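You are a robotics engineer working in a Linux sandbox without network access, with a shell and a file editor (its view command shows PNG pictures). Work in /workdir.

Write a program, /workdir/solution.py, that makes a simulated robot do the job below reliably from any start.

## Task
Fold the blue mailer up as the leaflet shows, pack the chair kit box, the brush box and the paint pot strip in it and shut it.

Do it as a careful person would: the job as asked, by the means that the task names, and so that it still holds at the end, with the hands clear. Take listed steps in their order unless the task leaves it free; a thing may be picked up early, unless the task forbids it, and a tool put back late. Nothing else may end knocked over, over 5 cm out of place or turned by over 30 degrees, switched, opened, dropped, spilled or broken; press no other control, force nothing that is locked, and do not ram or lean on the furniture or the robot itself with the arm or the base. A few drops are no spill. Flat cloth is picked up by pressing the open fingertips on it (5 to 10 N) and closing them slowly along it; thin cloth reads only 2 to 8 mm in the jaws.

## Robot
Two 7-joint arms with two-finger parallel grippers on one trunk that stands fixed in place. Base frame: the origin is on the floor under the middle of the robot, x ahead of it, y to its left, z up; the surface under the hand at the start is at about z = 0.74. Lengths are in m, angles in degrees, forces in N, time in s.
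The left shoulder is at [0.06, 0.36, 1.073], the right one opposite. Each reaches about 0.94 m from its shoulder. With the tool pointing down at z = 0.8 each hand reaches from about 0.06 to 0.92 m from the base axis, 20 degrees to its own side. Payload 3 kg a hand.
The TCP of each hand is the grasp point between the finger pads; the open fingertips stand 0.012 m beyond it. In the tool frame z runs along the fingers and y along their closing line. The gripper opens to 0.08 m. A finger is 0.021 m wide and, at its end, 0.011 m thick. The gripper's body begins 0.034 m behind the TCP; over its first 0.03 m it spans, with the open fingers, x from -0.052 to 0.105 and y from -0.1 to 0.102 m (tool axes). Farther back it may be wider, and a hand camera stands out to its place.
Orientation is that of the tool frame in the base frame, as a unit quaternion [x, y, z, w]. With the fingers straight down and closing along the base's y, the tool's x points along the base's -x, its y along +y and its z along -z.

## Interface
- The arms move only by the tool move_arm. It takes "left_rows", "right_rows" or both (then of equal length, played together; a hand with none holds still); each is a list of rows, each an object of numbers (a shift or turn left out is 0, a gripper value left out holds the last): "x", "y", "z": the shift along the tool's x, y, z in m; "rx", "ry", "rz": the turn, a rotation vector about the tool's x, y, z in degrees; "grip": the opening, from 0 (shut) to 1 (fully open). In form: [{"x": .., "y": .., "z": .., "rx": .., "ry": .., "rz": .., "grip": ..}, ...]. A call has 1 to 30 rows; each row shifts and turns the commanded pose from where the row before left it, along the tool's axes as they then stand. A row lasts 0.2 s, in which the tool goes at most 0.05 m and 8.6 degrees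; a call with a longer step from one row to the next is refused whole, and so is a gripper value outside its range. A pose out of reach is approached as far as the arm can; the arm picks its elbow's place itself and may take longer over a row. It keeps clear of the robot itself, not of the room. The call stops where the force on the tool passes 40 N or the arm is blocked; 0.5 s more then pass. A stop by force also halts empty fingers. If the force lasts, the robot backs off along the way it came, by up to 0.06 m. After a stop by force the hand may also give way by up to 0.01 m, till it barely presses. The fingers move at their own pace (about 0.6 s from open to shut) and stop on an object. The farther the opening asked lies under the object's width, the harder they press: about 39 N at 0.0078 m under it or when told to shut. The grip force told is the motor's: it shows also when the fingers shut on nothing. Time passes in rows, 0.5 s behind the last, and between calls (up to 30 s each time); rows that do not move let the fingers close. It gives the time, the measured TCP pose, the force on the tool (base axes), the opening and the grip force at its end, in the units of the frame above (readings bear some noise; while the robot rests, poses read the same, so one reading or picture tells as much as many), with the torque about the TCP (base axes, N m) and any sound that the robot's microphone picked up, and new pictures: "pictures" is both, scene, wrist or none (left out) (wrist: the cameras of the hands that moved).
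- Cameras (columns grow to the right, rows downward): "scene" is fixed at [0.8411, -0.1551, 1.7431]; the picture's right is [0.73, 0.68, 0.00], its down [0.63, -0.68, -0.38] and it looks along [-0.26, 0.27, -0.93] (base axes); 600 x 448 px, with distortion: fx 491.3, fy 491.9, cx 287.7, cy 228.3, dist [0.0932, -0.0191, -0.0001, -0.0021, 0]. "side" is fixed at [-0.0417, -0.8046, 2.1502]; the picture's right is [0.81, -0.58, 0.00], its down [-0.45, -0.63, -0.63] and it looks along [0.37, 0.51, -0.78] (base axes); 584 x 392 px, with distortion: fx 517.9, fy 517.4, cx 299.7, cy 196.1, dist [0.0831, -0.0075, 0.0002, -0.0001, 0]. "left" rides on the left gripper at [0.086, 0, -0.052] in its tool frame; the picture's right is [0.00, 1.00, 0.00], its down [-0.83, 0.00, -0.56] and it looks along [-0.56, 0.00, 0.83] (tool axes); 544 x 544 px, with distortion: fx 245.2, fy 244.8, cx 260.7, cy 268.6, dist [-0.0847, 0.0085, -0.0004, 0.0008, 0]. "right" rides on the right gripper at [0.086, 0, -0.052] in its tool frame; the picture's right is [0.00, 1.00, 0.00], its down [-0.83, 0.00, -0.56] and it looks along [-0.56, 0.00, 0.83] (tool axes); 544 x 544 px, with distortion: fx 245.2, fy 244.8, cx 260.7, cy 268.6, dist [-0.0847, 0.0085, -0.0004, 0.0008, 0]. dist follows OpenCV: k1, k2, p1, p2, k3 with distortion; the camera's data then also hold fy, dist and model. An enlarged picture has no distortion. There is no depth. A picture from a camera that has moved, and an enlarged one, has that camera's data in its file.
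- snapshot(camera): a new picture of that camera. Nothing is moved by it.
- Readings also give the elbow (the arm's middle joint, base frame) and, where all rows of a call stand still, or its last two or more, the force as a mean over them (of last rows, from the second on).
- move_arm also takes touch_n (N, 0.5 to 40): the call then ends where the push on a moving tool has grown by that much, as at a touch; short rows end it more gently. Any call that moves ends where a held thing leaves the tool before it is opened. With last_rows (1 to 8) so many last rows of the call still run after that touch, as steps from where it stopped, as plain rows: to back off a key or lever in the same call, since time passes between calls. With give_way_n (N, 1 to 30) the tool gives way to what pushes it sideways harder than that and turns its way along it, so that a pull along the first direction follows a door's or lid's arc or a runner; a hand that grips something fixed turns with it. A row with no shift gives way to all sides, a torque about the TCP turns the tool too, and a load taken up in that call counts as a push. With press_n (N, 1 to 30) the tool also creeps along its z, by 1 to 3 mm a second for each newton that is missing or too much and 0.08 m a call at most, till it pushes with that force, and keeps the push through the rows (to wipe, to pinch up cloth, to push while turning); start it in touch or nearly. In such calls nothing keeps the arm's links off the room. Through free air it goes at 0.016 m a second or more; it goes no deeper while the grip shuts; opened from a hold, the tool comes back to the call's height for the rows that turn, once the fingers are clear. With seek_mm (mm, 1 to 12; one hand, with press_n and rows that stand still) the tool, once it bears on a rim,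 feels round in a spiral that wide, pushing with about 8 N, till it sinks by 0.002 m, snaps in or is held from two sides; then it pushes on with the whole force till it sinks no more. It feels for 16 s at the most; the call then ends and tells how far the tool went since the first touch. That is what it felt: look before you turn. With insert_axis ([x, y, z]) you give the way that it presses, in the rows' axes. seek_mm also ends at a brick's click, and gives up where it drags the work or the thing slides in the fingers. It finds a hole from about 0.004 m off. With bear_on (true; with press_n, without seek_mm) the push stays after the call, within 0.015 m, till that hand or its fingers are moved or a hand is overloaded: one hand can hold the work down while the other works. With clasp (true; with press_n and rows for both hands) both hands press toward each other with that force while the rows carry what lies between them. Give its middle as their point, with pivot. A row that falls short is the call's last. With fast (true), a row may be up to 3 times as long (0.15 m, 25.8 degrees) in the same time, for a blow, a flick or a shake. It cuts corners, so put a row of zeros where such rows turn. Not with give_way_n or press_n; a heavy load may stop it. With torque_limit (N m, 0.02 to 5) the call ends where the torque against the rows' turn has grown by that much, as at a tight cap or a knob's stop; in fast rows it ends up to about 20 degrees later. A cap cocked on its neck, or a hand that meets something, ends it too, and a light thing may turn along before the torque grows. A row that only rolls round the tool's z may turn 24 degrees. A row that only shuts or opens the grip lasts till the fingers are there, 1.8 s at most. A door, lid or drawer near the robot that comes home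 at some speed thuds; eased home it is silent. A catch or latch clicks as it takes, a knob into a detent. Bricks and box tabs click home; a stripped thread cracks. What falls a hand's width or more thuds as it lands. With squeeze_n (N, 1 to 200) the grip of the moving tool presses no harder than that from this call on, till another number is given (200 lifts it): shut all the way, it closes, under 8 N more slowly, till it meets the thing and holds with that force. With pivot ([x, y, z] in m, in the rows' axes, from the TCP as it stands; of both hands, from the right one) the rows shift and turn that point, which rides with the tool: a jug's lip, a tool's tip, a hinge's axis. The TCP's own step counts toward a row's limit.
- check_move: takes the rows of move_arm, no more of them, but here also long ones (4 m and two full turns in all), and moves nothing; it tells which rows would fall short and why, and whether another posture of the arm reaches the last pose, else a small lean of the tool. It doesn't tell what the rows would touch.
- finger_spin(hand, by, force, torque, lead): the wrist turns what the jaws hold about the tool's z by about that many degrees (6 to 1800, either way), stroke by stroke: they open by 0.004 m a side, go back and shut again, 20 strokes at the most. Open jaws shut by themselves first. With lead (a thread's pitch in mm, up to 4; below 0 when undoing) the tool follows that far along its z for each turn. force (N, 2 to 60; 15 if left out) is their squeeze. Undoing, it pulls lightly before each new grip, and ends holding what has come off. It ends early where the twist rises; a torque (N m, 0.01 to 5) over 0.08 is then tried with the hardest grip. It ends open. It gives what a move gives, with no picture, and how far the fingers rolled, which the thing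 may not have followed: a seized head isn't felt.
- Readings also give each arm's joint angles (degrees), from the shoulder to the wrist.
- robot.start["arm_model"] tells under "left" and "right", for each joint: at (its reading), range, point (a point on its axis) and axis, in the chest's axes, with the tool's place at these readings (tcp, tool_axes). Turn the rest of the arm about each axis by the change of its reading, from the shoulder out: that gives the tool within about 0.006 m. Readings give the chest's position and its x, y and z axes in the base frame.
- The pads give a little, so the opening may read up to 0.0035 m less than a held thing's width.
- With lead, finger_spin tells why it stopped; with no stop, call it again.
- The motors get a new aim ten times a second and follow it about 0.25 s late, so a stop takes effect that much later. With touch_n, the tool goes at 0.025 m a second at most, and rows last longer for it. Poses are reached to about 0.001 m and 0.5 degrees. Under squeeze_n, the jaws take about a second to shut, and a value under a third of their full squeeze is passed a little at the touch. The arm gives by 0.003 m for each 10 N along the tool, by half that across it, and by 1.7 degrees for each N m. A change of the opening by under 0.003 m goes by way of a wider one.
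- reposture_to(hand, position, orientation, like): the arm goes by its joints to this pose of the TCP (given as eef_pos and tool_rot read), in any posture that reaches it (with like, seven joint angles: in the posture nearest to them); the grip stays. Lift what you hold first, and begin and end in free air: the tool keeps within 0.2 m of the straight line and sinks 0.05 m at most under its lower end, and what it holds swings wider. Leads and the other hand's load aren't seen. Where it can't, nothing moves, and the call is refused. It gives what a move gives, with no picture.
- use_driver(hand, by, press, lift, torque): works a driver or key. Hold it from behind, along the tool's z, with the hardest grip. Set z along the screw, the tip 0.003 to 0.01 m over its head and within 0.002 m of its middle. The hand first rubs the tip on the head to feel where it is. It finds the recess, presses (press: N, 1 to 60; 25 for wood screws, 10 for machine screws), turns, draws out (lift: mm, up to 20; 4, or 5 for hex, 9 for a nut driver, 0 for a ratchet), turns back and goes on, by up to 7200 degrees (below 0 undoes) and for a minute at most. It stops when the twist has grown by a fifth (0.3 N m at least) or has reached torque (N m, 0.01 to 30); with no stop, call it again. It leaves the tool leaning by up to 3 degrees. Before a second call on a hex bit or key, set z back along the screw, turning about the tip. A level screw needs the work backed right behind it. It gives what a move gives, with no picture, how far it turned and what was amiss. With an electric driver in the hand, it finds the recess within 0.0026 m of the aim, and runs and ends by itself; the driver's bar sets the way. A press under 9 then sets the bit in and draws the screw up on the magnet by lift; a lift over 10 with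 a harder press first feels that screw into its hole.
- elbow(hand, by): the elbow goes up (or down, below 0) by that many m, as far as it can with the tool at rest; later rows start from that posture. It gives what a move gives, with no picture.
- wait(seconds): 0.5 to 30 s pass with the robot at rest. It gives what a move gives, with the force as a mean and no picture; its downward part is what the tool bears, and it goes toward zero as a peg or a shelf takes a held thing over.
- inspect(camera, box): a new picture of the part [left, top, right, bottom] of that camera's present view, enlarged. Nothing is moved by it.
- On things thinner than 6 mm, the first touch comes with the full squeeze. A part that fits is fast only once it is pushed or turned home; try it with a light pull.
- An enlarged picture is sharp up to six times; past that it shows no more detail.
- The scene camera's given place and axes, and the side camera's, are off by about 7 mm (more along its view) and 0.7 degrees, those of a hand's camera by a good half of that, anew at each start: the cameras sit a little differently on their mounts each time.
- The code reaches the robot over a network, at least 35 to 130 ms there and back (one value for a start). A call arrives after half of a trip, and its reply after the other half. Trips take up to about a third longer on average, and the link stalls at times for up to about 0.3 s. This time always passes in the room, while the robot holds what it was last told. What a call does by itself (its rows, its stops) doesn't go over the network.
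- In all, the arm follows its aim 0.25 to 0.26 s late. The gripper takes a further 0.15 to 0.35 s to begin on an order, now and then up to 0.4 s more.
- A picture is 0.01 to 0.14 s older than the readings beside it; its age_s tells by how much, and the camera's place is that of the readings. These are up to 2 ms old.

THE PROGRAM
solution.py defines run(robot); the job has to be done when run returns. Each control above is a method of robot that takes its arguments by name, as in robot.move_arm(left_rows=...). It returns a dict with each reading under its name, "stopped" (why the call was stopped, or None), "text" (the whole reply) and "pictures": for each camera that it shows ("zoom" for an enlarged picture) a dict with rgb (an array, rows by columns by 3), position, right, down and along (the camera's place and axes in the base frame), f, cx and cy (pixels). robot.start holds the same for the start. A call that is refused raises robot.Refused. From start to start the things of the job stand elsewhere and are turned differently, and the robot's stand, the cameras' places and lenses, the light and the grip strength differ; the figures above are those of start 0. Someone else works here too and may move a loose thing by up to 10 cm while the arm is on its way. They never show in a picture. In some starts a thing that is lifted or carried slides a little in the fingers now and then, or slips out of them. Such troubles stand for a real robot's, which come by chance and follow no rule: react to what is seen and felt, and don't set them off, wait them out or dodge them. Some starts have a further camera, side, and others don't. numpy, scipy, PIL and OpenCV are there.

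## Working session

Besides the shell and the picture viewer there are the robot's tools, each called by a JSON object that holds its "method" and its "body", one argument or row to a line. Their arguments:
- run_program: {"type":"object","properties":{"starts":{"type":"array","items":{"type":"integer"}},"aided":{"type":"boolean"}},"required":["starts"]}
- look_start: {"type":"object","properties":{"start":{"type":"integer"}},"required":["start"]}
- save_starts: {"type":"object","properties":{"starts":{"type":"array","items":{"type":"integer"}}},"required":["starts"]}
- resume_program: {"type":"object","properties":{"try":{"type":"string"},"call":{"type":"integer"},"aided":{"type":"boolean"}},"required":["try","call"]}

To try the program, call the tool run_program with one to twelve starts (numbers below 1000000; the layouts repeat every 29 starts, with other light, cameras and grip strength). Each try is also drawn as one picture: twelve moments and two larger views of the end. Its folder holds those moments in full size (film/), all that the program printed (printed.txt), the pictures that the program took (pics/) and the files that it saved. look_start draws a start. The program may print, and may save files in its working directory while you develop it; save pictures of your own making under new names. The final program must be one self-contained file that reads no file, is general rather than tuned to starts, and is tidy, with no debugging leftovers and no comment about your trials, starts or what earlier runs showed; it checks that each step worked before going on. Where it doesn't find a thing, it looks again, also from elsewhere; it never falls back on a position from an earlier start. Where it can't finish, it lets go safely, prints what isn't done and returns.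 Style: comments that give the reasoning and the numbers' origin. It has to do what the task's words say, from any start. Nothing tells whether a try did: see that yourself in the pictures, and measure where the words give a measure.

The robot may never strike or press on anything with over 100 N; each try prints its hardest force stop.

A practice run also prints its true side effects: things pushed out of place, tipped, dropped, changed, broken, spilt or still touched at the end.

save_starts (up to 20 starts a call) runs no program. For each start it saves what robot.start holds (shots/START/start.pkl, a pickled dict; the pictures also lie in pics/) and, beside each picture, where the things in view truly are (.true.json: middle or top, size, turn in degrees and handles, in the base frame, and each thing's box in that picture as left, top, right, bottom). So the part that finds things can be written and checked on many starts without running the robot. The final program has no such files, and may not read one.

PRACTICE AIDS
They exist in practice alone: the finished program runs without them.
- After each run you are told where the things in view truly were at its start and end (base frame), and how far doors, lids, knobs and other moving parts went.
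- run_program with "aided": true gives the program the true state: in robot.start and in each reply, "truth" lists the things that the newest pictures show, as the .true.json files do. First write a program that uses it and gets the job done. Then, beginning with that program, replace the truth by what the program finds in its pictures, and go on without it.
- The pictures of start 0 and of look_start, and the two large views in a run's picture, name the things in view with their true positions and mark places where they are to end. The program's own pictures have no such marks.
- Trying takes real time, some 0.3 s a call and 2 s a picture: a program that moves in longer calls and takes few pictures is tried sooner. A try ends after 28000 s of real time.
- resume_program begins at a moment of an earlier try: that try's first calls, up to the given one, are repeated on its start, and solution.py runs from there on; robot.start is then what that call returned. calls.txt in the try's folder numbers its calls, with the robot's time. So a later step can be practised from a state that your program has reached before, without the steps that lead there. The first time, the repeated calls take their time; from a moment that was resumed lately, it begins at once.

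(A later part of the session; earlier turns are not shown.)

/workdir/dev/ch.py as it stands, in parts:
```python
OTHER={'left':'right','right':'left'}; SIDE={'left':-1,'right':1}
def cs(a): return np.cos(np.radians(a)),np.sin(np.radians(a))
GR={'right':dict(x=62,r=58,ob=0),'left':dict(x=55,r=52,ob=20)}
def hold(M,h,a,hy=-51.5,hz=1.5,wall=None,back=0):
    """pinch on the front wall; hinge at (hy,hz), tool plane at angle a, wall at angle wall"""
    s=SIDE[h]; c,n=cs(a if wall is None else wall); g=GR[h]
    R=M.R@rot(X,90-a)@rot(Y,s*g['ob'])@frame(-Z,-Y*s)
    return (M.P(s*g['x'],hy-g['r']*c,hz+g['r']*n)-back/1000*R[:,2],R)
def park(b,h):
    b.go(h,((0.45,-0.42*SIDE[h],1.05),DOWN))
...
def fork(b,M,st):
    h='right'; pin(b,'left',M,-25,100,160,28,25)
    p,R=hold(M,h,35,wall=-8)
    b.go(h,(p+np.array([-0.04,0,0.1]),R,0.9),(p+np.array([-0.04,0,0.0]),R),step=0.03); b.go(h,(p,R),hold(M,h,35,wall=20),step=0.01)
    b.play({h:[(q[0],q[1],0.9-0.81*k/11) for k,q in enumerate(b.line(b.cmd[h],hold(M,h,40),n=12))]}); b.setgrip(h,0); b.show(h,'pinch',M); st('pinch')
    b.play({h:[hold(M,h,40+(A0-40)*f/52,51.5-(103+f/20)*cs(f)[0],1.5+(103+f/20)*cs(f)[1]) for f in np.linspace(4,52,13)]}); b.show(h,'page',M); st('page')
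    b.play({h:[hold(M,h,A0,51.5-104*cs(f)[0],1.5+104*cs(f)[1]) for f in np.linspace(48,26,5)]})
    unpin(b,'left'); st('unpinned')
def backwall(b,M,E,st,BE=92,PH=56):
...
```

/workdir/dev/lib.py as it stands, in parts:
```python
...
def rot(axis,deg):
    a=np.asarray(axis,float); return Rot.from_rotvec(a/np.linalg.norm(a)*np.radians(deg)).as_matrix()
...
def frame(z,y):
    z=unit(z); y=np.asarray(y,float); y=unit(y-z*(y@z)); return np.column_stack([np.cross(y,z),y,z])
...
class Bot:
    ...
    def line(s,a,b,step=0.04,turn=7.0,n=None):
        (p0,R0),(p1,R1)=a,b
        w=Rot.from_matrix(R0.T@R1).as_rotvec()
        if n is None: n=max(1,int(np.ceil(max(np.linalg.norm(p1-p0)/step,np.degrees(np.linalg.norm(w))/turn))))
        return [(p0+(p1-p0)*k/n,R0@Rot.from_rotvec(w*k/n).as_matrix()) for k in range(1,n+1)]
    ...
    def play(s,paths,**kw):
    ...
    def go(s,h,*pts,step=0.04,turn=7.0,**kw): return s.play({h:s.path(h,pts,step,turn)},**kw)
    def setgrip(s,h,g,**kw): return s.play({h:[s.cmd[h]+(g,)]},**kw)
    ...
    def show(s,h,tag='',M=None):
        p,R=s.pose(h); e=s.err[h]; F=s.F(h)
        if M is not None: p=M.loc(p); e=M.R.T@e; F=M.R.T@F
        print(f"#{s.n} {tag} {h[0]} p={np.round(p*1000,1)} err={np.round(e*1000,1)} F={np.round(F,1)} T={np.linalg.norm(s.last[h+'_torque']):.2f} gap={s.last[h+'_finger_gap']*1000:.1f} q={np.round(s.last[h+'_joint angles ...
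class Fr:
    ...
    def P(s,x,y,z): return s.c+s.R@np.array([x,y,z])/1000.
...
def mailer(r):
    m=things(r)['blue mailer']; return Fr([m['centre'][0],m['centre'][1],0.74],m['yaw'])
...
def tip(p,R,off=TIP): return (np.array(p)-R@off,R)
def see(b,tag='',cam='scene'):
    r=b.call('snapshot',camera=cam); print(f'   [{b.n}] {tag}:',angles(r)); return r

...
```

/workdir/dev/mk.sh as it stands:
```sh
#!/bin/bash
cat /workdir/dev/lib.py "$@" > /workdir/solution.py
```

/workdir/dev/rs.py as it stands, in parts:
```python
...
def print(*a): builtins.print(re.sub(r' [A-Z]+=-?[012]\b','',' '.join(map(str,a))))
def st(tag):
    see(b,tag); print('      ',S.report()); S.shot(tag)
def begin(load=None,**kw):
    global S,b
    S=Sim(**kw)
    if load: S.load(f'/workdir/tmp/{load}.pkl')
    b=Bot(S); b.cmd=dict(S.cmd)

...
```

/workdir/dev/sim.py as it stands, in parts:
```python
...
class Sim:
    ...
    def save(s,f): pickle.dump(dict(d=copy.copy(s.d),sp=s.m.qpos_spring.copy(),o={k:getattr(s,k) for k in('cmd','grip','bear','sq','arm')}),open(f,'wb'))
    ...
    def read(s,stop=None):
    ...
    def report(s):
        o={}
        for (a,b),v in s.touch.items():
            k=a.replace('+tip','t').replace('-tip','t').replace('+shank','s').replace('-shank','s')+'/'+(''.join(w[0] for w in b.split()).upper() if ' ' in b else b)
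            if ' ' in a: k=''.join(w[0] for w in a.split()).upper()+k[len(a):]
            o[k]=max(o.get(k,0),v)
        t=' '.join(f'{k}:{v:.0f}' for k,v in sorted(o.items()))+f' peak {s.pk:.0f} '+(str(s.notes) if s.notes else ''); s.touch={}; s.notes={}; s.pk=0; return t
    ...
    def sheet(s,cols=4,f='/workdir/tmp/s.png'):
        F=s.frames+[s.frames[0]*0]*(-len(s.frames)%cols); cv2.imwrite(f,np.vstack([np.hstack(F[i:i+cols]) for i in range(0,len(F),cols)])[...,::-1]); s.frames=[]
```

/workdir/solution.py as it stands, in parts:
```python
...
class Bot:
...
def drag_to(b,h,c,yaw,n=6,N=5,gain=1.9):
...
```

View /workdir/tmp/s.png

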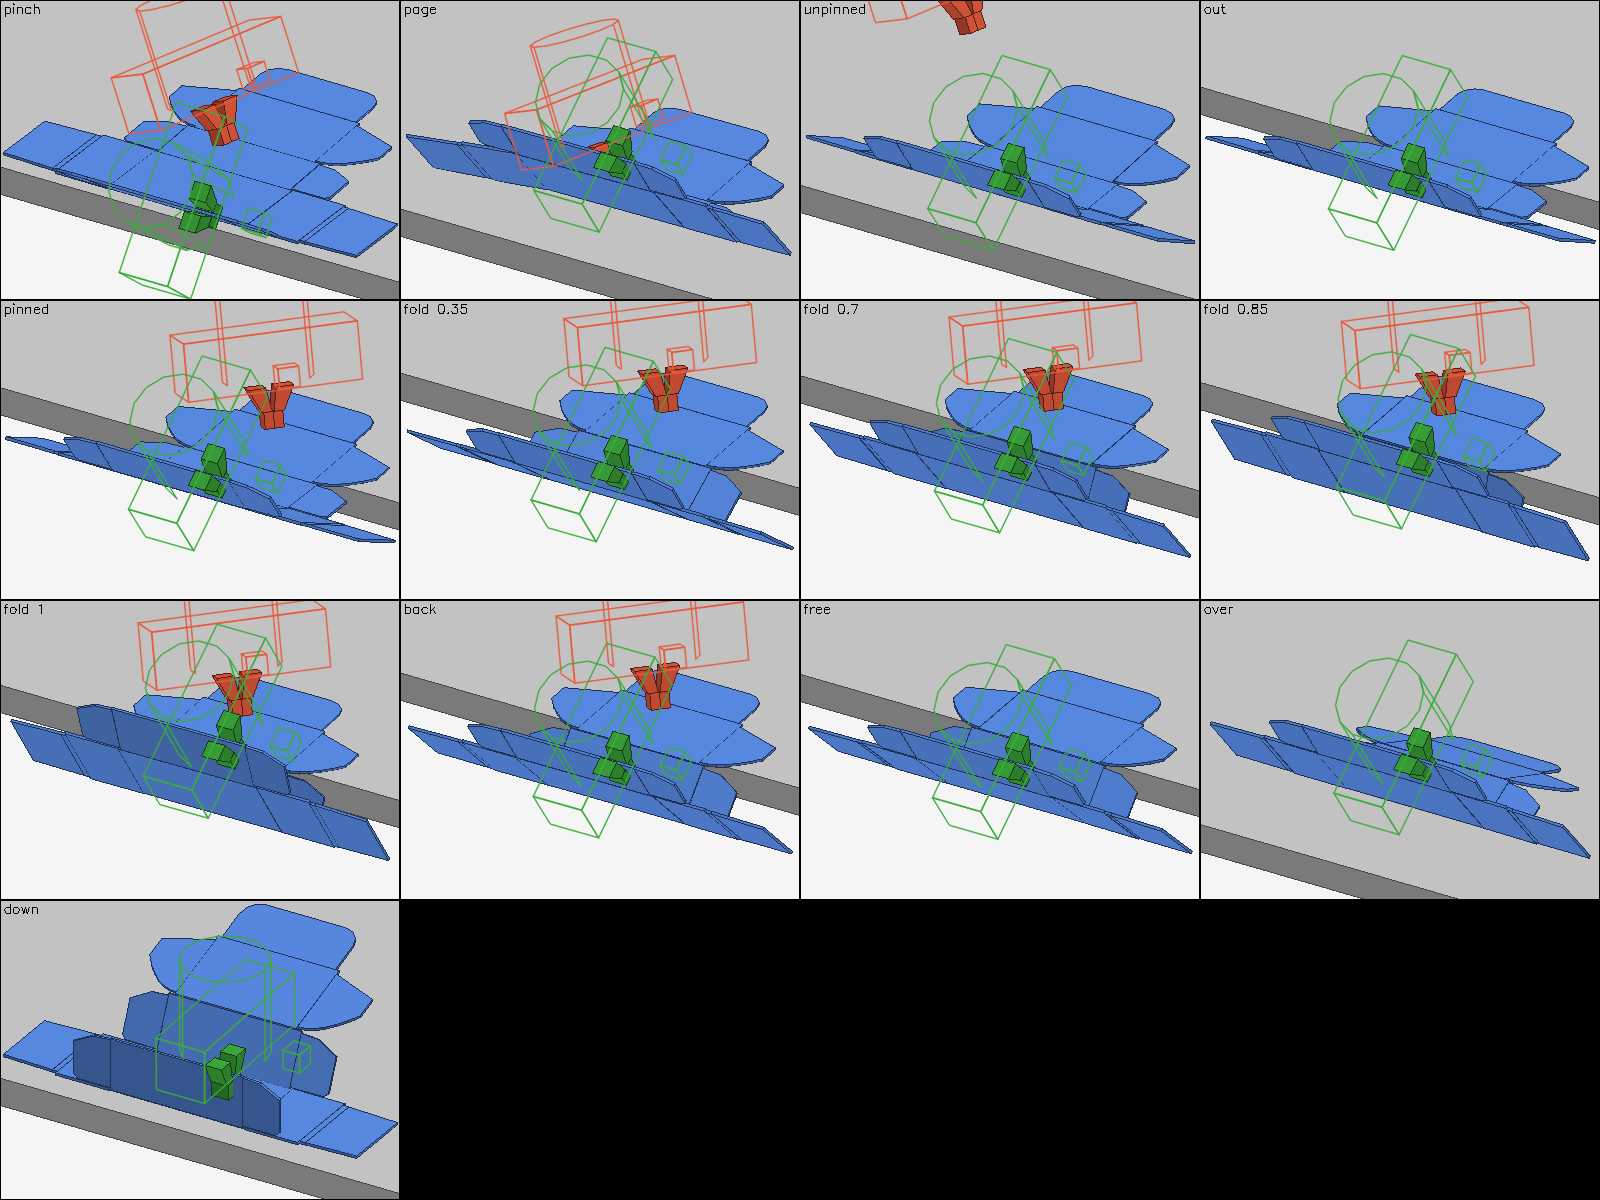

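```bash
cd /workdir; cat >> dev/ch.py <<'E'
def pivot(b,M,h,ob):
    """turn the hand about its closing line within the pinch"""
    GR[h]['ob']=ob; b.go(h,hold(M,h,90,hz=0.5),turn=4); b.show(h,'pivot',M)
def work(M,h,t,p=0):
    """closing line across the side wall, body leaning t outward and p to the front"""
    return M.R@rot(X,p)@rot(Y,SIDE[h]*t)@frame(-Z,-X)
def face(M,h,x,y,z,R,off):
    """pose with the fingertip point that lies off (mm) inboard of the tool's axis at (x outward,y,z)"""
    return tip(M.P(SIDE[h]*x,y,z),R,np.array([0,SIDE[h]*off/1000,0.012]))
def ear(b,M,h,e,st,lam=0,top=140,z=38,rho=30,t=22,p=0):
    R=work(M,h,t,p); hy=51.5+z*np.tan(np.radians(lam))
    def at(a,up=0):
        c,s=cs(a); k=1.5+10.5*abs(c)
        return face(M,h,85+rho*c+k*s,e*(hy-rho*s+k*c),z+up,R,11)
    b.go(h,at(-20,90)+(0,),at(-20,30)); b.go(h,at(-20),step=0.015)
    b.play({h:[at(a) for a in np.arange(-10,top+1,10)]}); b.show(h,'ear',M); st('ear held')
    b.play({h:[at(a) for a in np.arange(top-10,60,-10)]}); b.go(h,at(70,50),step=0.02); st('ear')
E
python3 dev/rs.py <<E | tail -32
begin(c=(0.452+0.0615,0.07))
park(b,'left'); M=mailer(S.read())
fork(b,M,lambda t:0); M=backwall(b,M,0.452,lambda t:see(b,t)); S.report(); pivot(b,M,'right',35); st('pivot'); print(GR); S.save('/workdir/tmp/s1.pkl')
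S.views=((-150,30),(180,89))
ear(b,M,'left',1,st,lam=12); ear(b,M,'left',-1,st); S.save('/workdir/tmp/s2.pkl'); S.sheet(3)
E
```

```text
   [23] pinned: BW=25 FW=27 L=3 | [0.3246, 0.0205, 0.7684] yaw -90.0 tilt 28
#24 link r p=[ 62.2 -55.5  75.3] err=[ 0.2 -1.3  0.7] F=[ 1.2 -5.6  2. ].16 gap=2.7 q=[33, 9, 28, 155, -96, 34, 60]
#24  l p=[-23.1 198.2  17.7] err=[-0.6  0.6  7.2] F=[ 0.7 -0.2 25. ].14 gap=-0.0 q=[16, 38, 15, 118, 19, 32, 57]
   [25] fold 0.35: BW=67 FW=18 L=-29 | [0.3379, 0.0204, 0.7407] yaw -89.9 tilt 38
#26 link r p=[ 62.2 -15.2  64.4] err=[ 0.2 -1.3  0.5] F=[ 1.1 -5.4  1.8].21 gap=2.7 q=[30, 14, 24, 151, -102, 33, 60]
#26  l p=[-23.2 198.3  17.7] err=[-0.6  0.6  7.2] F=[ 0.4  0.4 25. ].15 gap=-0.0 q=[16, 38, 15, 118, 19, 32, 57]
   [27] fold 0.7: BW=110 FW=6 L=-60 | [0.3709, 0.0204, 0.7222] yaw -89.9 tilt 49
#28 link r p=[62.2  6.1 64.6] err=[ 0.2 -1.4  0.6] F=[ 1.2 -6.1  2.3].25 gap=2.7 q=[29, 15, 23, 149, -103, 32, 58]
#28  l p=[-23.2 198.4  17.7] err=[-0.6  0.6  7.2] F=[ 0.2  0.8 25. ].15 gap=-0.0 q=[16, 38, 15, 118, 19, 32, 57]
   [29] fold 0.85: BW=128 L=-73 | [0.3881, 0.0204, 0.7195] yaw -89.9 tilt 55
#30 link r p=[62.2 28.3 68.4] err=[ 0.2 -1.8  1. ] F=[ 1.5 -7.4  3.7].29 gap=2.7 q=[28, 16, 21, 147, -104, 31, 56]
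#30  l p=[-23.3 198.5  17.7] err=[-0.6  0.6  7.2] F=[-0.1  1.3 25. ].16 gap=-0.0 q=[16, 38, 15, 118, 19, 32, 57]
   [31] fold 1: BW=144 FW=-5 LBE=-18 L=-83 RBE=-18 | [0.405, 0.0204, 0.7201] yaw -89.8 tilt 62
   [33] back: BW=93 FW=10 LBE=-7 L=-48 RBE=-7 | [0.356, 0.0204, 0.728] yaw -89.9 tilt 45
   [36] free: BW=91 FW=11 LBE=-7 L=-48 RBE=-7 | [0.3568, 0.0205, 0.7284] yaw -89.9 tilt 44
   [38] over: BW=79 FW=5 LBE=-7 L=-53 RBE=-7 | [0.5149, 0.0702, 0.8149] yaw -90.1 tilt 51
#40 seat r p=[ 61.9 -51.6  54.5] err=[-0.  -0.1 -9.2] F=[ 0.1 -1.1  2.3].18 gap=2.7 q=[18, 32, 21, 123, -23, 29, -33]
   [41] down: BW=75 FW=89 LBE=-4 L=-58 RBE=-4 | [0.5374, 0.0704, 0.7421] yaw -90.0 tilt 1
#42 pivot r p=[ 62.3 -51.5  54. ] err=[0.3 0.  0.5] F=[0.8 0.2 2. ].38 gap=2.7 q=[-17, 48, 48, 134, -11, -1, -62]
   [43] pivot: BW=75 FW=89 LBE=-4 L=-58 RBE=-4 | [0.5376, 0.0729, 0.7467] yaw -90.2 tilt 3
       RFE/ROW:5 Rbody/RFE:5 Rt/FW:26 peak 3 {'low right': 26}
{'right': {'x': 62, 'r': np.float64(53.024003589272674), 'ob': 35}, 'left': {'x': 55, 'r': 52, 'ob': 20}}
#46 ear l p=[-82.8  33.   45. ] err=[ 0.  0. -0.] F=[ 0.  0. -0.].00 gap=-0.0 q=[0, 31, 20, 128, 35, 19, -15]
   [47] ear held: BW=59 FW=89 LBE=-7 LLW=-7 L=-61 RBE=-3 | [0.5376, 0.0716, 0.7432] yaw -90.3 tilt 1
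       Lt/LBE:22 Lt/LLW:1 RFE/ROW:5 Rbody/RFE:21 Rt/FW:28 peak 25 {'low right': 26, 'low left': 38, 'armgap': 65}
   [50] ear: BW=59 FW=89 LBE=-7 LLW=-6 L=-61 RBE=-3 | [0.5375, 0.0716, 0.7431] yaw -90.2 tilt 1
       Rbody/RFE:4 Rt/FW:26 peak 1 {'armgap': 69, 'low left': 38, 'low right': 26}
#53 ear l p=[-83.6 -24.6  45.2] err=[-0.8  0.3  0.2] F=[-4.5  2.1 -0.1].04 gap=-0.0 q=[-1, 26, 25, 138, 44, 14, -22]
   [54] ear held: BW=61 FW=89 LBE=-7 LFE=137 LLW=-6 L=-61 RBE=-3 | [0.5366, 0.0708, 0.743] yaw -89.8 tilt 1
       Ls/LFE:0 Lt/LFE:5 Rbody/RFE:5 Rt/FW:27 peak 6 {'low right': 26, 'low left': 38, 'armgap': 65}
   [57] ear: BW=61 FW=89 LBE=-6 LFE=79 LLW=-6 L=-61 RBE=-3 | [0.5371, 0.0721, 0.7431] yaw -90.0 tilt 1
       Lt/LFE:4 Rbody/RFE:5 Rt/FW:28 peak 5 {'armgap': 69, 'low left': 38, 'low right': 26}
```

```bash
cd /workdir; python3 - <<'E'
s=open('dev/ch.py').read()
s=s.replace("GR={'right':dict(x=62,r=58,ob=0)","GR={'right':dict(x=62,r=62,ob=0)")
s=s.replace("""    b.go(h,at(-20,90)+(0,),at(-20,30)); b.go(h,at(-20),step=0.015)
    b.play({h:[at(a) for a in np.arange(-10,top+1,10)]})""","""    y=e*(hy+(36 if e>0 else 22))
    b.go(h,face(M,h,150,y,130,R,11)+(0,),face(M,h,150,y,z,R,11)); b.go(h,face(M,h,122,y,z,R,11),at(0),step=0.01)
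    b.play({h:[at(a) for a in np.arange(10,top+1,10)]})""")
s+='''def tilt(M,h,f):
    """holder pose with the base tipped up about its back edge"""
    return hold(M,h,90,51.5-103*cs(f)[0],0.5+103*cs(f)[1])
ROLL=[(222,-21,27,30,0),(214,-21,40,30,0),(200,-15,58,30,0),(170,-5,88,30,0),(130,0,106,30,0),(95,0,113,30,0),(68,0,106,30,0),(52,0,92,30,0)]
def roll(b,M,h,st,dx=0,dz=0):
    o=OTHER[h]
    def at(x,y,z,t,g,off=11): return face(M,h,x+dx,y,z+dz,work(M,h,t),off)
    b.go(h,at(250,-21,120,30,0)+(0,),at(250,-21,27,30,0))
    b.play({o:[tilt(M,o,f) for f in np.linspace(3,30,8)]}); b.go(h,at(*ROLL[0]),step=0.01); st('under')
    b.go(h,at(*ROLL[1]),step=0.005)
    b.play({h:b.line(b.cmd[h],at(*ROLL[2]),n=8),o:[tilt(M,o,f) for f in np.linspace(26,0,8)]}); st('lowered')
    b.go(h,*[at(*k) for k in ROLL[3:5]],step=0.012); st('rising')
    b.go(h,*[at(*k) for k in ROLL[5:]],step=0.012); st('over')
    key=np.array([(63,86,30,0),(58,76,25,48),(58,60,18,46),(62,45,10,40),(68,36,4,30),(76,34,0,16)],float)
    for i in range(len(key)-1):
        P=[key[i]+(key[i+1]-key[i])*u for u in np.linspace(0.2,1,5)]
        b.play({h:[at(x,0,z,t,g,g/2)+(g/80,) for x,z,t,g in P]})
        if i%2==0: st(f'down {i}')
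    b.go(h,at(84.7,0,34,0,0,0)+(0,)); b.setgrip(h,0); b.show(h,'squeezed',M); st('squeezed')
    b.setgrip(h,0.35); b.go(h,at(84.7,0,110,0,0,0)); st('rolled')
'''
open('dev/ch.py','w').write(s)
E
python3 dev/rs.py <<E | tail -n +22
begin(c=(0.452+0.0615,0.07))
park(b,'left'); M=mailer(S.read())
fork(b,M,lambda t:0); M=backwall(b,M,0.452,lambda t:see(b,t)); S.report(); pivot(b,M,'right',30); st('pivot'); print(GR); S.save('/workdir/tmp/s1.pkl')
ear(b,M,'left',1,st,lam=12); ear(b,M,'left',-1,st); S.save('/workdir/tmp/s2.pkl'); S.frames=[]; S.views=((-170,12),); roll(b,M,'left',st); S.save('/workdir/tmp/s3.pkl'); S.sheet(3)
E
```

```text
#40 seat r p=[ 61.9 -51.7  58.5] err=[-0.  -0.1 -9.3] F=[-0.  -1.1  2.3].18 gap=2.7 q=[18, 31, 21, 123, -23, 29, -33]
   [41] down: BW=75 FW=89 LBE=-4 L=-58 RBE=-4 | [0.5374, 0.0705, 0.7423] yaw -90.0 tilt 1
#42 pivot r p=[ 62.2 -51.5  57.9] err=[0.2 0.  0.4] F=[0.5 0.2 1.6].31 gap=2.7 q=[-12, 42, 45, 133, -9, 2, -60]
   [43] pivot: BW=75 FW=89 LBE=-4 L=-58 RBE=-4 | [0.5374, 0.0728, 0.7457] yaw -90.1 tilt 2
       RFE/ROW:4 Rt/FW:26 peak 3 {'low right': 39}
{'right': {'x': 62, 'r': np.float64(57.00670408891223), 'ob': 30}, 'left': {'x': 55, 'r': 52, 'ob': 20}}
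#46 ear l p=[-83.6  32.8  45.5] err=[-0.7 -0.1  0.5] F=[-3.9 -0.9  1. ].03 gap=-0.0 q=[0, 31, 20, 128, 35, 19, -15]
   [47] ear held: BW=74 FW=88 LBE=127 LLW=-4 L=-58 RBE=-3 | [0.5384, 0.0691, 0.743] yaw -91.1 tilt 2
       Lbody/LLW:1 Ls/LBE:2 Ls/LLW:1 Lt/LBE:5 RFE/ROW:4 Rt/FW:27 peak 6 {'low right': 39, 'low left': 38, 'armgap': 59}
   [50] ear: BW=74 FW=88 LBE=73 LLW=-4 L=-58 RBE=-3 | [0.5377, 0.0703, 0.7426] yaw -90.3 tilt 1
       Lt/LBE:3 Rt/FW:27 peak 4 {'armgap': 63, 'low left': 38, 'low right': 39}
#53 ear l p=[-83.6 -24.6  45.3] err=[-0.8  0.3  0.2] F=[-4.6  2.1  0. ].04 gap=-0.0 q=[0, 26, 24, 137, 45, 14, -23]
   [54] ear held: BW=74 FW=88 LBE=72 LFE=136 LLW=-3 L=-58 RBE=-3 | [0.5368, 0.0696, 0.7429] yaw -89.9 tilt 2
       Ls/LFE:0 Lt/LFE:5 Rt/FW:27 peak 6 {'low right': 39, 'low left': 38, 'armgap': 59}
   [57] ear: BW=74 FW=88 LBE=72 LFE=78 LLW=-3 L=-58 RBE=-3 | [0.537, 0.0707, 0.7428] yaw -89.9 tilt 1
       Lt/LFE:4 Rt/FW:27 peak 5 {'armgap': 63, 'low left': 38, 'low right': 39}
   [61] under: BW=74 FW=59 LBE=72 LFE=78 LLW=-3 L=-59 RBE=-3 | [0.5436, 0.0706, 0.7684] yaw -89.9 tilt 31
       Rt/FW:26 peak 2 {'low right': 39, 'low left': 12}
   [64] lowered: BW=74 FW=88 LBE=72 LFE=78 LIW=11 LLW=-3 LOW=19 LWT=12 L=-59 RBE=-3 | [0.5375, 0.07, 0.7429] yaw -90.3 tilt 2
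       Ls/LIW:10 Lt/LIW:2 Rt/FW:27 peak 10 {'low left': 15, 'low right': 39}
   [66] rising: BW=72 FW=88 LBE=75 LFE=86 LIW=17 LLW=-3 LOW=54 LWT=20 L=-59 RBE=-3 | [0.538, 0.0699, 0.743] yaw -90.4 tilt 2
       LBE/LOW:1 LFE/LOW:6 Lt/LIW:1 Rt/FW:27 peak 2 {'low right': 39}
   [68] over: BW=72 FW=88 LBE=87 LFE=89 LIW=28 LLW=-3 LOW=84 LWT=52 L=-59 RBE=-3 | [0.5379, 0.0699, 0.7428] yaw -90.3 tilt 1
       LBE/LOW:1 LFE/LOW:1 Lt/LIW:4 Rt/FW:26 peak 4 {'low right': 39}
   [70] down 0: BW=71 FW=89 LBE=68 LFE=86 LIW=28 LLW=-3 LOW=43 LWT=87 L=-59 RBE=-3 | [0.538, 0.0695, 0.7426] yaw -90.3 tilt 1
       LBE/LIW:24 LBE/LOW:4 LFE/LOW:1 Lt/LIW:34 Rt/FW:27 peak 32 {'low right': 39}Traceback (most recent call last):
  File "/workdir/dev/rs.py", line 27, in <module>
    exec(sys.stdin.read())
    ~~~~^^^^^^^^^^^^^^^^^^
  File "<string>", line 4, in <module>
  File "<string>", line 87, in roll
  File "<string>", line 49, in play
RuntimeError: force stop
```

View /workdir/tmp/s.png

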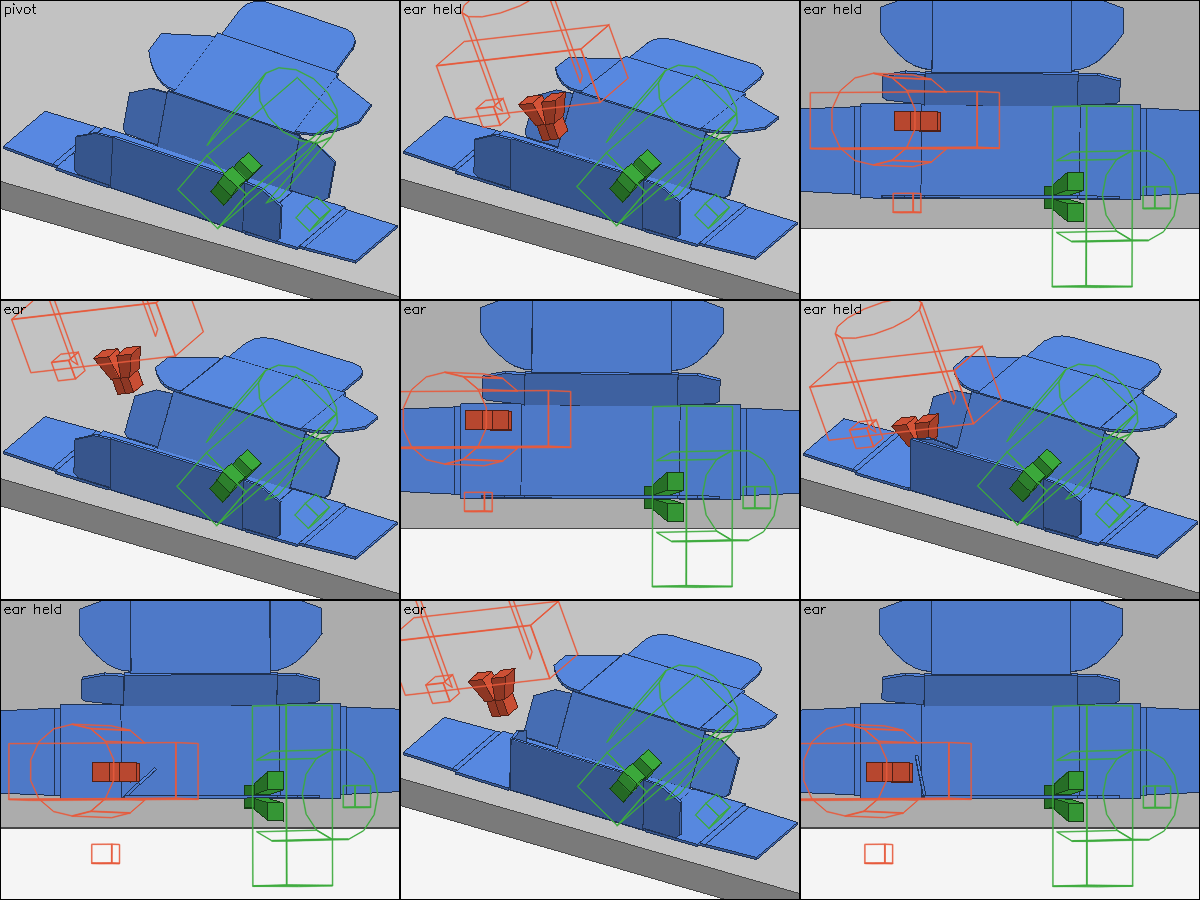

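```bash
cd /workdir; python3 - <<'E'
s=open('dev/ch.py').read()
i=s.index('ROLL=[')
s=s[:i]+'''# inner pad's end: x outward, y, z; lean; gap
ROLL=np.array([(232,-21,22,30,0),(224,-21,35,30,0),(210,-15,53,30,0),(180,-5,83,30,0),(140,0,101,30,10),(105,0,108,30,45),(78,0,101,30,50),(62,0,88,30,48),
  (55,0,72,27,43),(57,0,55,17,37),(63,0,42,8,30),(72,0,35,3,20),(79.5,0,34,0,11)],float)
def roll(b,M,h,st,dx=0,dz=0):
    o=OTHER[h]
    def at(x,y,z,t,g): return face(M,h,x+dx,y,z+dz,work(M,h,t),g/2)+(g/80,)
    def leg(i,j,n=5): return [at(*(ROLL[k]+(ROLL[k+1]-ROLL[k])*u)) for k in range(i,j) for u in np.linspace(1/n,1,n)]
    b.go(h,at(260,-21,120,30,0),at(260,*ROLL[0,1:]))
    b.play({o:[tilt(M,o,f) for f in np.linspace(3,30,8)]}); b.go(h,at(*ROLL[0]),step=0.01); st('under')
    b.play({h:leg(0,1,3)})
    b.play({h:leg(1,2,8),o:[tilt(M,o,f) for f in np.linspace(26,0,8)]}); st('lowered')
    b.play({h:leg(2,5,4)}); st('rising')
    b.play({h:leg(5,7,4)}); st('over')
    for k in range(7,12): b.play({h:leg(k,k+1)}); st(f'down {k}')
    b.setgrip(h,0); b.show(h,'squeezed',M); st('squeezed')
    b.setgrip(h,0.35); b.go(h,at(71,0,110,0,28)); st('rolled')
'''
open('dev/ch.py','w').write(s)
s=open('dev/rs.py').read()
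s=s.replace("exec(sys.stdin.read())","""try: exec(sys.stdin.read())
except RuntimeError as e: st('FAIL'); S.sheet(3)""")
open('dev/rs.py','w').write(s)
E
python3 dev/rs.py <<E
begin('s2'); GR['right'].update(r=57,ob=30); M=Fr([0.537,0.07,0.74],-90)
S.views=((-172,10),); S.size=(330,240); roll(b,M,'left',st); S.save('/workdir/tmp/s3.pkl'); S.sheet(4)
E
```

```text
   [4] under: BW=74 FW=58 LBE=72 LFE=78 LLW=-3 L=-58 RBE=-3 | [0.5436, 0.0707, 0.7687] yaw -90.0 tilt 31
       Rt/FW:26 peak 2 {'low right': 39, 'low left': 13}
   [7] lowered: BW=74 FW=88 LBE=72 LFE=78 LIW=11 LLW=-3 LOW=19 LWT=11 L=-59 RBE=-3 | [0.5375, 0.0701, 0.7429] yaw -90.3 tilt 2
       Ls/LIW:9 Lt/LIW:3 Rt/FW:27 peak 10 {'low left': 17, 'low right': 39}
   [9] rising: BW=72 FW=88 LBE=81 LFE=87 LIW=20 LLW=-3 LOW=68 LWT=26 L=-59 RBE=-3 | [0.5378, 0.0699, 0.743] yaw -90.3 tilt 2
       LBE/LOW:1 LFE/LOW:6 Lt/LIW:2 Rt/FW:27 peak 2 {'low right': 39}
   [11] over: BW=72 FW=88 LBE=86 LFE=89 LIW=30 LLW=-3 LOW=82 LWT=47 L=-59 RBE=-3 | [0.5378, 0.07, 0.7429] yaw -90.3 tilt 2
       LBE/LOW:1 LFE/LOW:1 Lt/LIW:2 Rt/FW:26 peak 3 {'low right': 39}
   [13] down 7: BW=72 FW=88 LBE=88 LFE=89 LIW=43 LLW=-3 LOW=85 LWT=57 L=-59 RBE=-3 | [0.5378, 0.07, 0.7428] yaw -90.3 tilt 1
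       LBE/LOW:1 LFE/LOW:1 Lt/LIW:3 Lt/LOW:2 Rt/FW:26 peak 4 {'low right': 39}
   [15] down 8: BW=72 FW=88 LBE=88 LFE=89 LIW=54 LLW=-3 LOW=86 LWT=72 L=-59 RBE=-3 | [0.5377, 0.0699, 0.7427] yaw -90.3 tilt 1
       LBE/LIW:1 LBE/LOW:1 LFE/LOW:1 Lt/LIW:3 Lt/LOW:5 Rt/FW:26 peak 5 {'armgap': 51, 'low right': 39}
   [17] down 9: BW=72 FW=88 LBE=89 LFE=89 LIW=74 LLW=-3 LOW=88 LWT=73 L=-59 | [0.5377, 0.0704, 0.7427] yaw -90.3 tilt 1
       LBE/LIW:6 LBE/LOW:3 LFE/LOW:1 Lt/LIW:4 Lt/LOW:3 Rt/FW:26 peak 4 {'armgap': 38, 'low right': 39}
   [19] down 10: BW=72 FW=88 LBE=89 LFE=90 LIW=87 LLW=-3 LOW=88 LWT=78 L=-59 | [0.5375, 0.0707, 0.7427] yaw -90.1 tilt 1
       LBE/LIW:5 LBE/LOW:3 LBE/LWT:2 LFE/LOW:1 Lt/LIW:4 Lt/LOW:1 Rt/FW:26 peak 4 {'armgap': 34, 'low right': 39}
   [21] down 11: BW=72 FW=88 LBE=89 LFE=90 LIW=98 LLW=-3 LOW=89 LWT=79 L=-59 | [0.5374, 0.0702, 0.7429] yaw -90.1 tilt 2
       LBE/LIW:4 LBE/LOW:3 LBE/LWT:14 LFE/LIW:3 LFE/LOW:1 Lt/LIW:4 Lt/LOW:4 Rt/FW:26 peak 3 {'armgap': 33, 'low right': 39}
   sound: click
#22 squeezed l p=[-85.2   0.1  45.8] err=[-0.5  0.   0. ] F=[-3.3  0.2  1.4].09 gap=9.1 q=[25, 26, -1, 132, 1, 21, 22]
   [23] squeezed: BW=72 FW=88 LBE=90 LFE=90 LIW=102 LLW=-3 LOW=89 LWT=79 L=-59 | [0.5373, 0.0697, 0.7429] yaw -90.1 tilt 2
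       LBE/LIW:8 LBE/LWT:20 LFE/LIW:4 LFE/LOW:1 Lt/LIW:26 Lt/LOW:30 Rt/FW:26 peak 4 {'armgap': 33, 'low right': 39}
   [26] rolled: BW=71 FW=88 LBE=89 LFE=90 LIW=100 LOW=89 LWT=79 L=-59 | [0.5374, 0.0701, 0.743] yaw -90.2 tilt 2
       LBE/LIW:1 LBE/LWT:14 LFE/LIW:4 LFE/LOW:1 Rt/FW:26 peak 3 {'armgap': 33, 'low right': 39}
```

View /workdir/tmp/s.png

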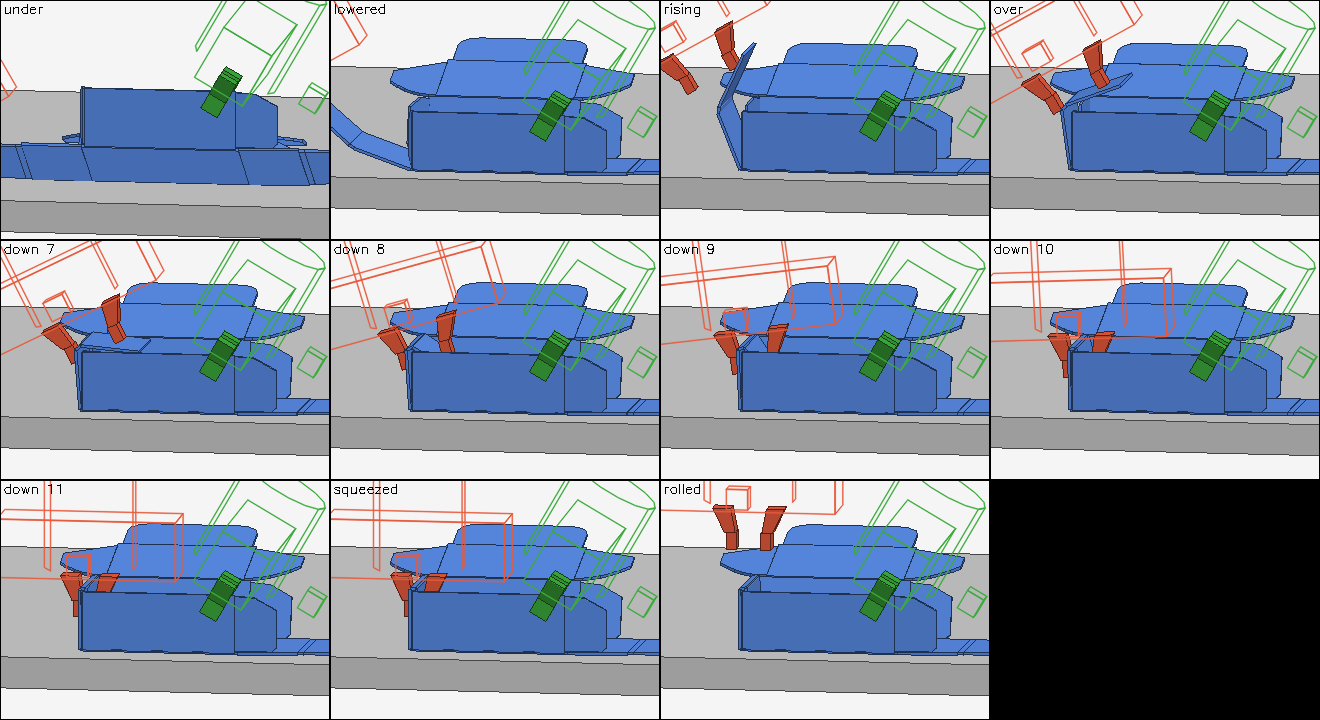

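```bash
cd /workdir; cat > dev/e15.py <<'E'
def run(robot):
    b=Bot(robot); E=0.452
    def st(tag): see(b,tag,'side')
    def no(tag): pass
    park(b,'left'); M=drag_to(b,'right',(E+0.0615,0.07),-90)
    fork(b,M,no); M=backwall(b,M,E,lambda t: st(t) if t in('fold 1','down') else 0)
    pivot(b,M,'right',30); st('pivot'); print(GR)
    m=mailer(b.last if 'truth' in b.last else see(b)); print(M.c,m.c,m.yaw)
    M=mailer(see(b,'','side'))
    ear(b,M,'left',1,st,lam=14); ear(b,M,'left',-1,st)
    roll(b,M,'left',st)
    see(b,'end','left')
E
dev/mk.sh dev/ch.py dev/e15.py; sed -i "s/    m=mailer(b.last if.*//" solution.py
```

```text
(no output)
```

{"method": "run_program", "body": {
  "starts": [25],
  "aided": true
}}

```text
start 25: the program crashed; ended at 137 s after 86 calls; force stops 1, the hardest at 42 N; side effects: mailer front is still touched; mailer left inner is still touched; picture: runs/031_start25/film.png
truly, at the start (base frame, m): blue mailer middle [0.596, 0.073, 0.741], turned -99.0 degrees; chair kit box middle [0.525, -0.408, 0.76], turned -6.0 degrees; blue mailer inside top [0.6, 0.073, 0.743], turned -99.0 degrees; brush box middle [0.534, -0.324, 0.76], turned -6.0 degrees; paint pot strip middle [0.542, -0.249, 0.76], turned -6.0 degrees; blue mailer left back ear middle [0.694, 0.167, 0.741], turned to 0.0 degrees (shut 90.0, open 0.0); blue mailer left outer wall middle [0.614, 0.194, 0.741], turned to -0.0 degrees (shut 90.0, open 0.0); blue mailer back wall middle [0.68, 0.061, 0.741], turned to -0.0 degrees (shut 90.0, open 0.0); blue mailer left wall top middle [0.619, 0.231, 0.741], turned to -0.0 degrees (shut 90.0, open 0.0); blue mailer left front ear middle [0.529, 0.192, 0.741], turned to -0.0 degrees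 (shut 90.0, open 0.0); blue mailer left inner wall middle [0.625, 0.266, 0.741], turned to -0.0 degrees (shut 90.0, open 0.0); blue mailer left lid wing middle [0.777, 0.149, 0.741], turned to 0.0 degrees (shut 90.0, open 0.0); blue mailer front wall middle [0.512, 0.086, 0.741], turned to 0.0 degrees (shut 90.0, open 0.0); blue mailer lid middle [0.762, 0.048, 0.741], turned to -0.0 degrees (shut 90.0, open 0.0); blue mailer right back ear middle [0.662, -0.045, 0.741], turned to 0.0 degrees (shut 90.0, open 0.0); blue mailer right outer wall middle [0.578, -0.047, 0.741], turned to -0.0 degrees (shut 90.0, open 0.0)
truly, at the end (base frame, m): blue mailer middle [0.539, 0.069, 0.742], turned -91.0 degrees; chair kit box middle [0.525, -0.408, 0.76], turned -6.0 degrees; blue mailer inside top [0.543, 0.069, 0.743], turned -91.0 degrees; brush box middle [0.534, -0.324, 0.76], turned -6.0 degrees; paint pot strip middle [0.542, -0.249, 0.76], turned -6.0 degrees; blue mailer right front ear middle [0.486, -0.038, 0.774], turned to 0.1 degrees (shut 90.0, open 0.0); blue mailer left inner wall middle [0.541, 0.197, 0.785], turned to 17.8 degrees (shut 90.0, open 0.0); blue mailer left front ear middle [0.51, 0.161, 0.774], turned to 71.4 degrees (shut 90.0, open 0.0); blue mailer front wall middle [0.487, 0.07, 0.775], turned to 88.8 degrees (shut 90.0, open 0.0); blue mailer left back ear middle [0.592, 0.163, 0.78], turned to 65.7 degrees (shut 90.0, open 0.0); blue mailer left outer wall middle [0.541, 0.19, 0.749], turned to 12.1 degrees (shut 90.0, open 0.0); blue mailer left wall top middle [0.541, 0.221, 0.759], turned to 104.2 degrees (shut 90.0, open 0.0); blue mailer right outer wall middle [0.538, -0.053, 0.742], turned to 0.2 degrees (shut 90.0, open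 0.0); blue mailer right wall top middle [0.538, -0.09, 0.742], turned to 0.3 degrees (shut 90.0, open 0.0); blue mailer back wall middle [0.61, 0.068, 0.77], turned to 56.3 degrees (shut 90.0, open 0.0); blue mailer right back ear middle [0.608, -0.04, 0.768], turned to -0.8 degrees (shut 90.0, open 0.0)
truly, parts that move: blue mailer left back ear turns from 90 (shut) to 0 (open) degrees: 0 at the start, -5.9 to 118.4 on the way, 65.7 at the end; blue mailer left outer wall turns from 90 (shut) to 0 (open) degrees: -0 at the start, -4 to 12.6 on the way, 12.1 at the end; blue mailer back wall turns from 90 (shut) to 0 (open) degrees: -0 at the start, -0 to 140 on the way, 56.3 at the end; blue mailer left wall top turns from 90 (shut) to 0 (open) degrees: -0 at the start, -0 to 104.2 on the way, 104.2 at the end; blue mailer left front ear turns from 90 (shut) to 0 (open) degrees: -0 at the start, -0 to 139.3 on the way, 71.4 at the end; blue mailer left inner wall turns from 90 (shut) to 0 (open) degrees: -0 at the start, -0 to 22 on the way, 17.8 at the end; blue mailer left lid wing turns from 90 (shut) to 0 (open) degrees: 0 at the start, -0.3 to 0.7 on the way, 0.3 at the end; blue mailer front wall turns from 90 (shut) to 0 (open) degrees: 0 at the start, -0.1 to 89.7 on the way, 88.8 at the end
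Traceback (most recent call last):
  File "solution.py", line 230, in run
    roll(b,M,'left',st)
    ~~~~^^^^^^^^^^^^^^^
  File "solution.py", line 217, in roll
    for k in range(7,12): b.play({h:leg(k,k+1)}); st(f'down {k}')
                          ~~~~~~^^^^^^^^^^^^^^^^
  File "solution.py", line 49, in play
    if 'passed its limit' in s.last['stopped'] or 'left the tool' in s.last['stopped']: raise RuntimeError('force stop')
                                                                                        ^^^^^^^^^^^^^^^^^^^^^^^^^^^^^^^^
RuntimeError: force stop
```

```bash
cd /workdir; dev/lg | tail -n +8
```

```text
   [14] drag: L=-0 RLW=0 | [0.528, 0.072, 0.742] yaw -94.0 tilt 0
#17 down r p=[-1.8 -1.6 15. ] err=[ 0.1  0.2 -4.3] F=[ 2.1 -1.4  4.4] T=0.10 gap=80.1 q=[26, 45, 17, 104, -22, 33, -29]
#18 dragged r p=[  4.  -28.1  14.7] err=[0.4 0.6 1. ] F=[-1.5  0.5  6.3] T=0.09 gap=79.3 q=[25, 43, 19, 109, -25, 31, -33]
   [20] drag: L=0 RLW=0 | [0.52, 0.07, 0.742] yaw -93.0 tilt 0
#23 down r p=[-0.4  0.1 14.9] err=[-0.   0.1 -4.3] F=[ 1.1 -0.6  5.5] T=0.12 gap=80.1 q=[25, 45, 18, 106, -23, 33, -29]
#24 dragged r p=[  0.2 -11.2  14.9] err=[0.1 1.  1.7] F=[-0.4  1.9  5.6] T=0.07 gap=80.0 q=[25, 44, 19, 108, -25, 32, -33]
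   [26] drag: L=-0 RLW=0 | [0.517, 0.07, 0.741] yaw -92.0 tilt 0
#32 pin l p=[-29.1 103.3  18. ] err=[-1.3  0.8  6.8] F=[-0.7 -2.1 24.1] T=0.08 gap=0.2 q=[13, 43, 8, 106, 37, 38, 56]
#36 pinch r p=[ 61.5 -99.9  41.8] err=[-0.5 -0.9  0.4] F=[ 2.3 -2.9  2.1] T=0.23 gap=8.3 q=[61, 28, -7, 133, -107, 39, 68]
#37 page r p=[ 61.1 -49.9 132.1] err=[-0.9 -0.8 -3.4] F=[ 3.6 -1.8 -4.2] T=0.16 gap=2.5 q=[50, 16, -8, 133, -78, 22, 27]
#45 pin l p=[-23.3 197.9  17.1] err=[-0.2  2.1  6.8] F=[ 1.3 -1.  23.8] T=0.11 gap=0.2 q=[21, 37, 10, 118, 25, 33, 53]
#46 link r p=[ 62.7 -59.1  77.3] err=[ 0.7 -2.6 -0.5] F=[ 0.2 -6.   2.8] T=0.17 gap=2.8 q=[60, 8, 1, 156, -94, 30, 60]
#46  l p=[-23.2 198.3  17.1] err=[-0.2  2.1  6.8] F=[ 1.3 -0.4 25.7] T=0.12 gap=0.2 q=[21, 37, 10, 118, 25, 33, 53]
#47 link r p=[ 63.  -18.1  66.4] err=[ 1.  -1.9 -0.7] F=[ 0.6 -4.1  2.5] T=0.19 gap=2.8 q=[56, 12, -1, 152, -100, 27, 60]
#47  l p=[-23.2 198.3  17.1] err=[-0.2  2.1  6.8] F=[ 1.4  0.4 26. ] T=0.15 gap=0.2 q=[21, 37, 10, 118, 25, 33, 53]
#48 link r p=[62.9  3.4 66.6] err=[ 0.9 -1.8 -0.6] F=[ 0.8 -3.8  2. ] T=0.28 gap=2.8 q=[54, 13, -3, 150, -101, 26, 59]
#48  l p=[-23.3 198.3  17.1] err=[-0.2  2.1  6.8] F=[ 1.1 -1.3 24.8] T=0.14 gap=0.2 q=[21, 37, 10, 118, 25, 33, 53]
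#49 link r p=[63.2 23.1 68.9] err=[ 1.2 -4.7 -1.7] F=[  3.3 -11.3   5.4] T=0.53 gap=3.6 q=[53, 14, -4, 148, -101, 24, 56]
#49  l p=[-23.3 198.5  17.1] err=[-0.2  2.1  6.8] F=[ 0.7 -0.3 24.3] T=0.11 gap=0.2 q=[21, 37, 10, 118, 25, 33, 53]
   [50] fold 1: BW=140 FW=10 LBE=-6 L=-87 RBE=-5 ROW=-2 | [0.406, 0.019, 0.715] yaw -90.0 tilt 53
#56 seat r p=[ 62.7 -49.7  61.3] err=[-0.3 -0.2 -7.7] F=[-0.1 -0.8  1.7] T=0.16 gap=2.8 q=[23, 30, 16, 123, -18, 28, -37]
   [57] down: BW=60 FW=88 L=-37 RLW=0 | [0.541, 0.069, 0.742] yaw -90.0 tilt 0
#58 pivot r p=[ 61.6 -51.9  61.7] err=[-0.4 -0.4  1.4] F=[0.1 0.3 4.7] T=0.27 gap=2.8 q=[-11, 41, 45, 134, -6, 2, -61]
   [59] pivot: BW=60 FW=89 L=-38 RLW=0 ROW=3 | [0.537, 0.073, 0.745] yaw -90.0 tilt 3
{'right': {'x': 62, 'r': np.float64(59.80000000000002), 'ob': 30}, 'left': {'x': 55, 'r': 52, 'ob': 20}}
   [60] : BW=60 FW=89 L=-38 RLW=0 ROW=3 | [0.537, 0.073, 0.745] yaw -90.0 tilt 3
#63 ear l p=[-85.1  35.4  46.8] err=[-2.3  1.   1.8] F=[-0.6 -0.1  1.4] T=0.02 gap=0.2 q=[13, 30, 7, 126, 47, 24, -24]
   [64] ear held: BW=67 FW=89 LBE=118 LOW=0 RWT=0 | [0.538, 0.069, 0.741] yaw -90.0 tilt 0
   [67] ear: FW=89 LBE=61 LOW=0 ROW=0 | [0.537, 0.071, 0.742] yaw -90.0 tilt 0
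#70 ear l p=[-83.1 -24.2  44.6] err=[-0.3  0.7 -0.4] F=[-1.3  0.4  0.6] T=0.04 gap=0.2 q=[16, 25, 8, 136, 57, 20, -31]
   [71] ear held: BW=60 FW=89 LBE=60 LFE=139 RBE=-1 | [0.537, 0.07, 0.742] yaw -90.0 tilt 0
   [74] ear: BW=60 FW=89 LBE=60 LFE=71 RBE=-1 | [0.537, 0.071, 0.742] yaw -90.0 tilt 0
   [78] under: BW=59 FW=61 LFE=71 RBE=-1 RWT=0 | [0.544, 0.071, 0.767] yaw -90.0 tilt 29
   [81] lowered: BW=58 FW=88 LBE=60 LFE=71 LIW=17 LOW=9 LWT=15 RWT=0 | [0.54, 0.071, 0.742] yaw -92.0 tilt 1
   [83] rising: BW=58 FW=89 LBE=60 LFE=71 LIW=22 LOW=10 LWT=67 RWT=0 | [0.539, 0.071, 0.742] yaw -91.0 tilt 0
   [85] over: BW=57 FW=89 LBE=64 LFE=71 LIW=21 LOW=12 LWT=101 RWT=0 | [0.538, 0.071, 0.742] yaw -90.0 tilt 0
   stopped in row 5 (left hand): the force on the tool passed its limit at 42 N (the readings are from after the stop); the commanded pose is now the mea
```

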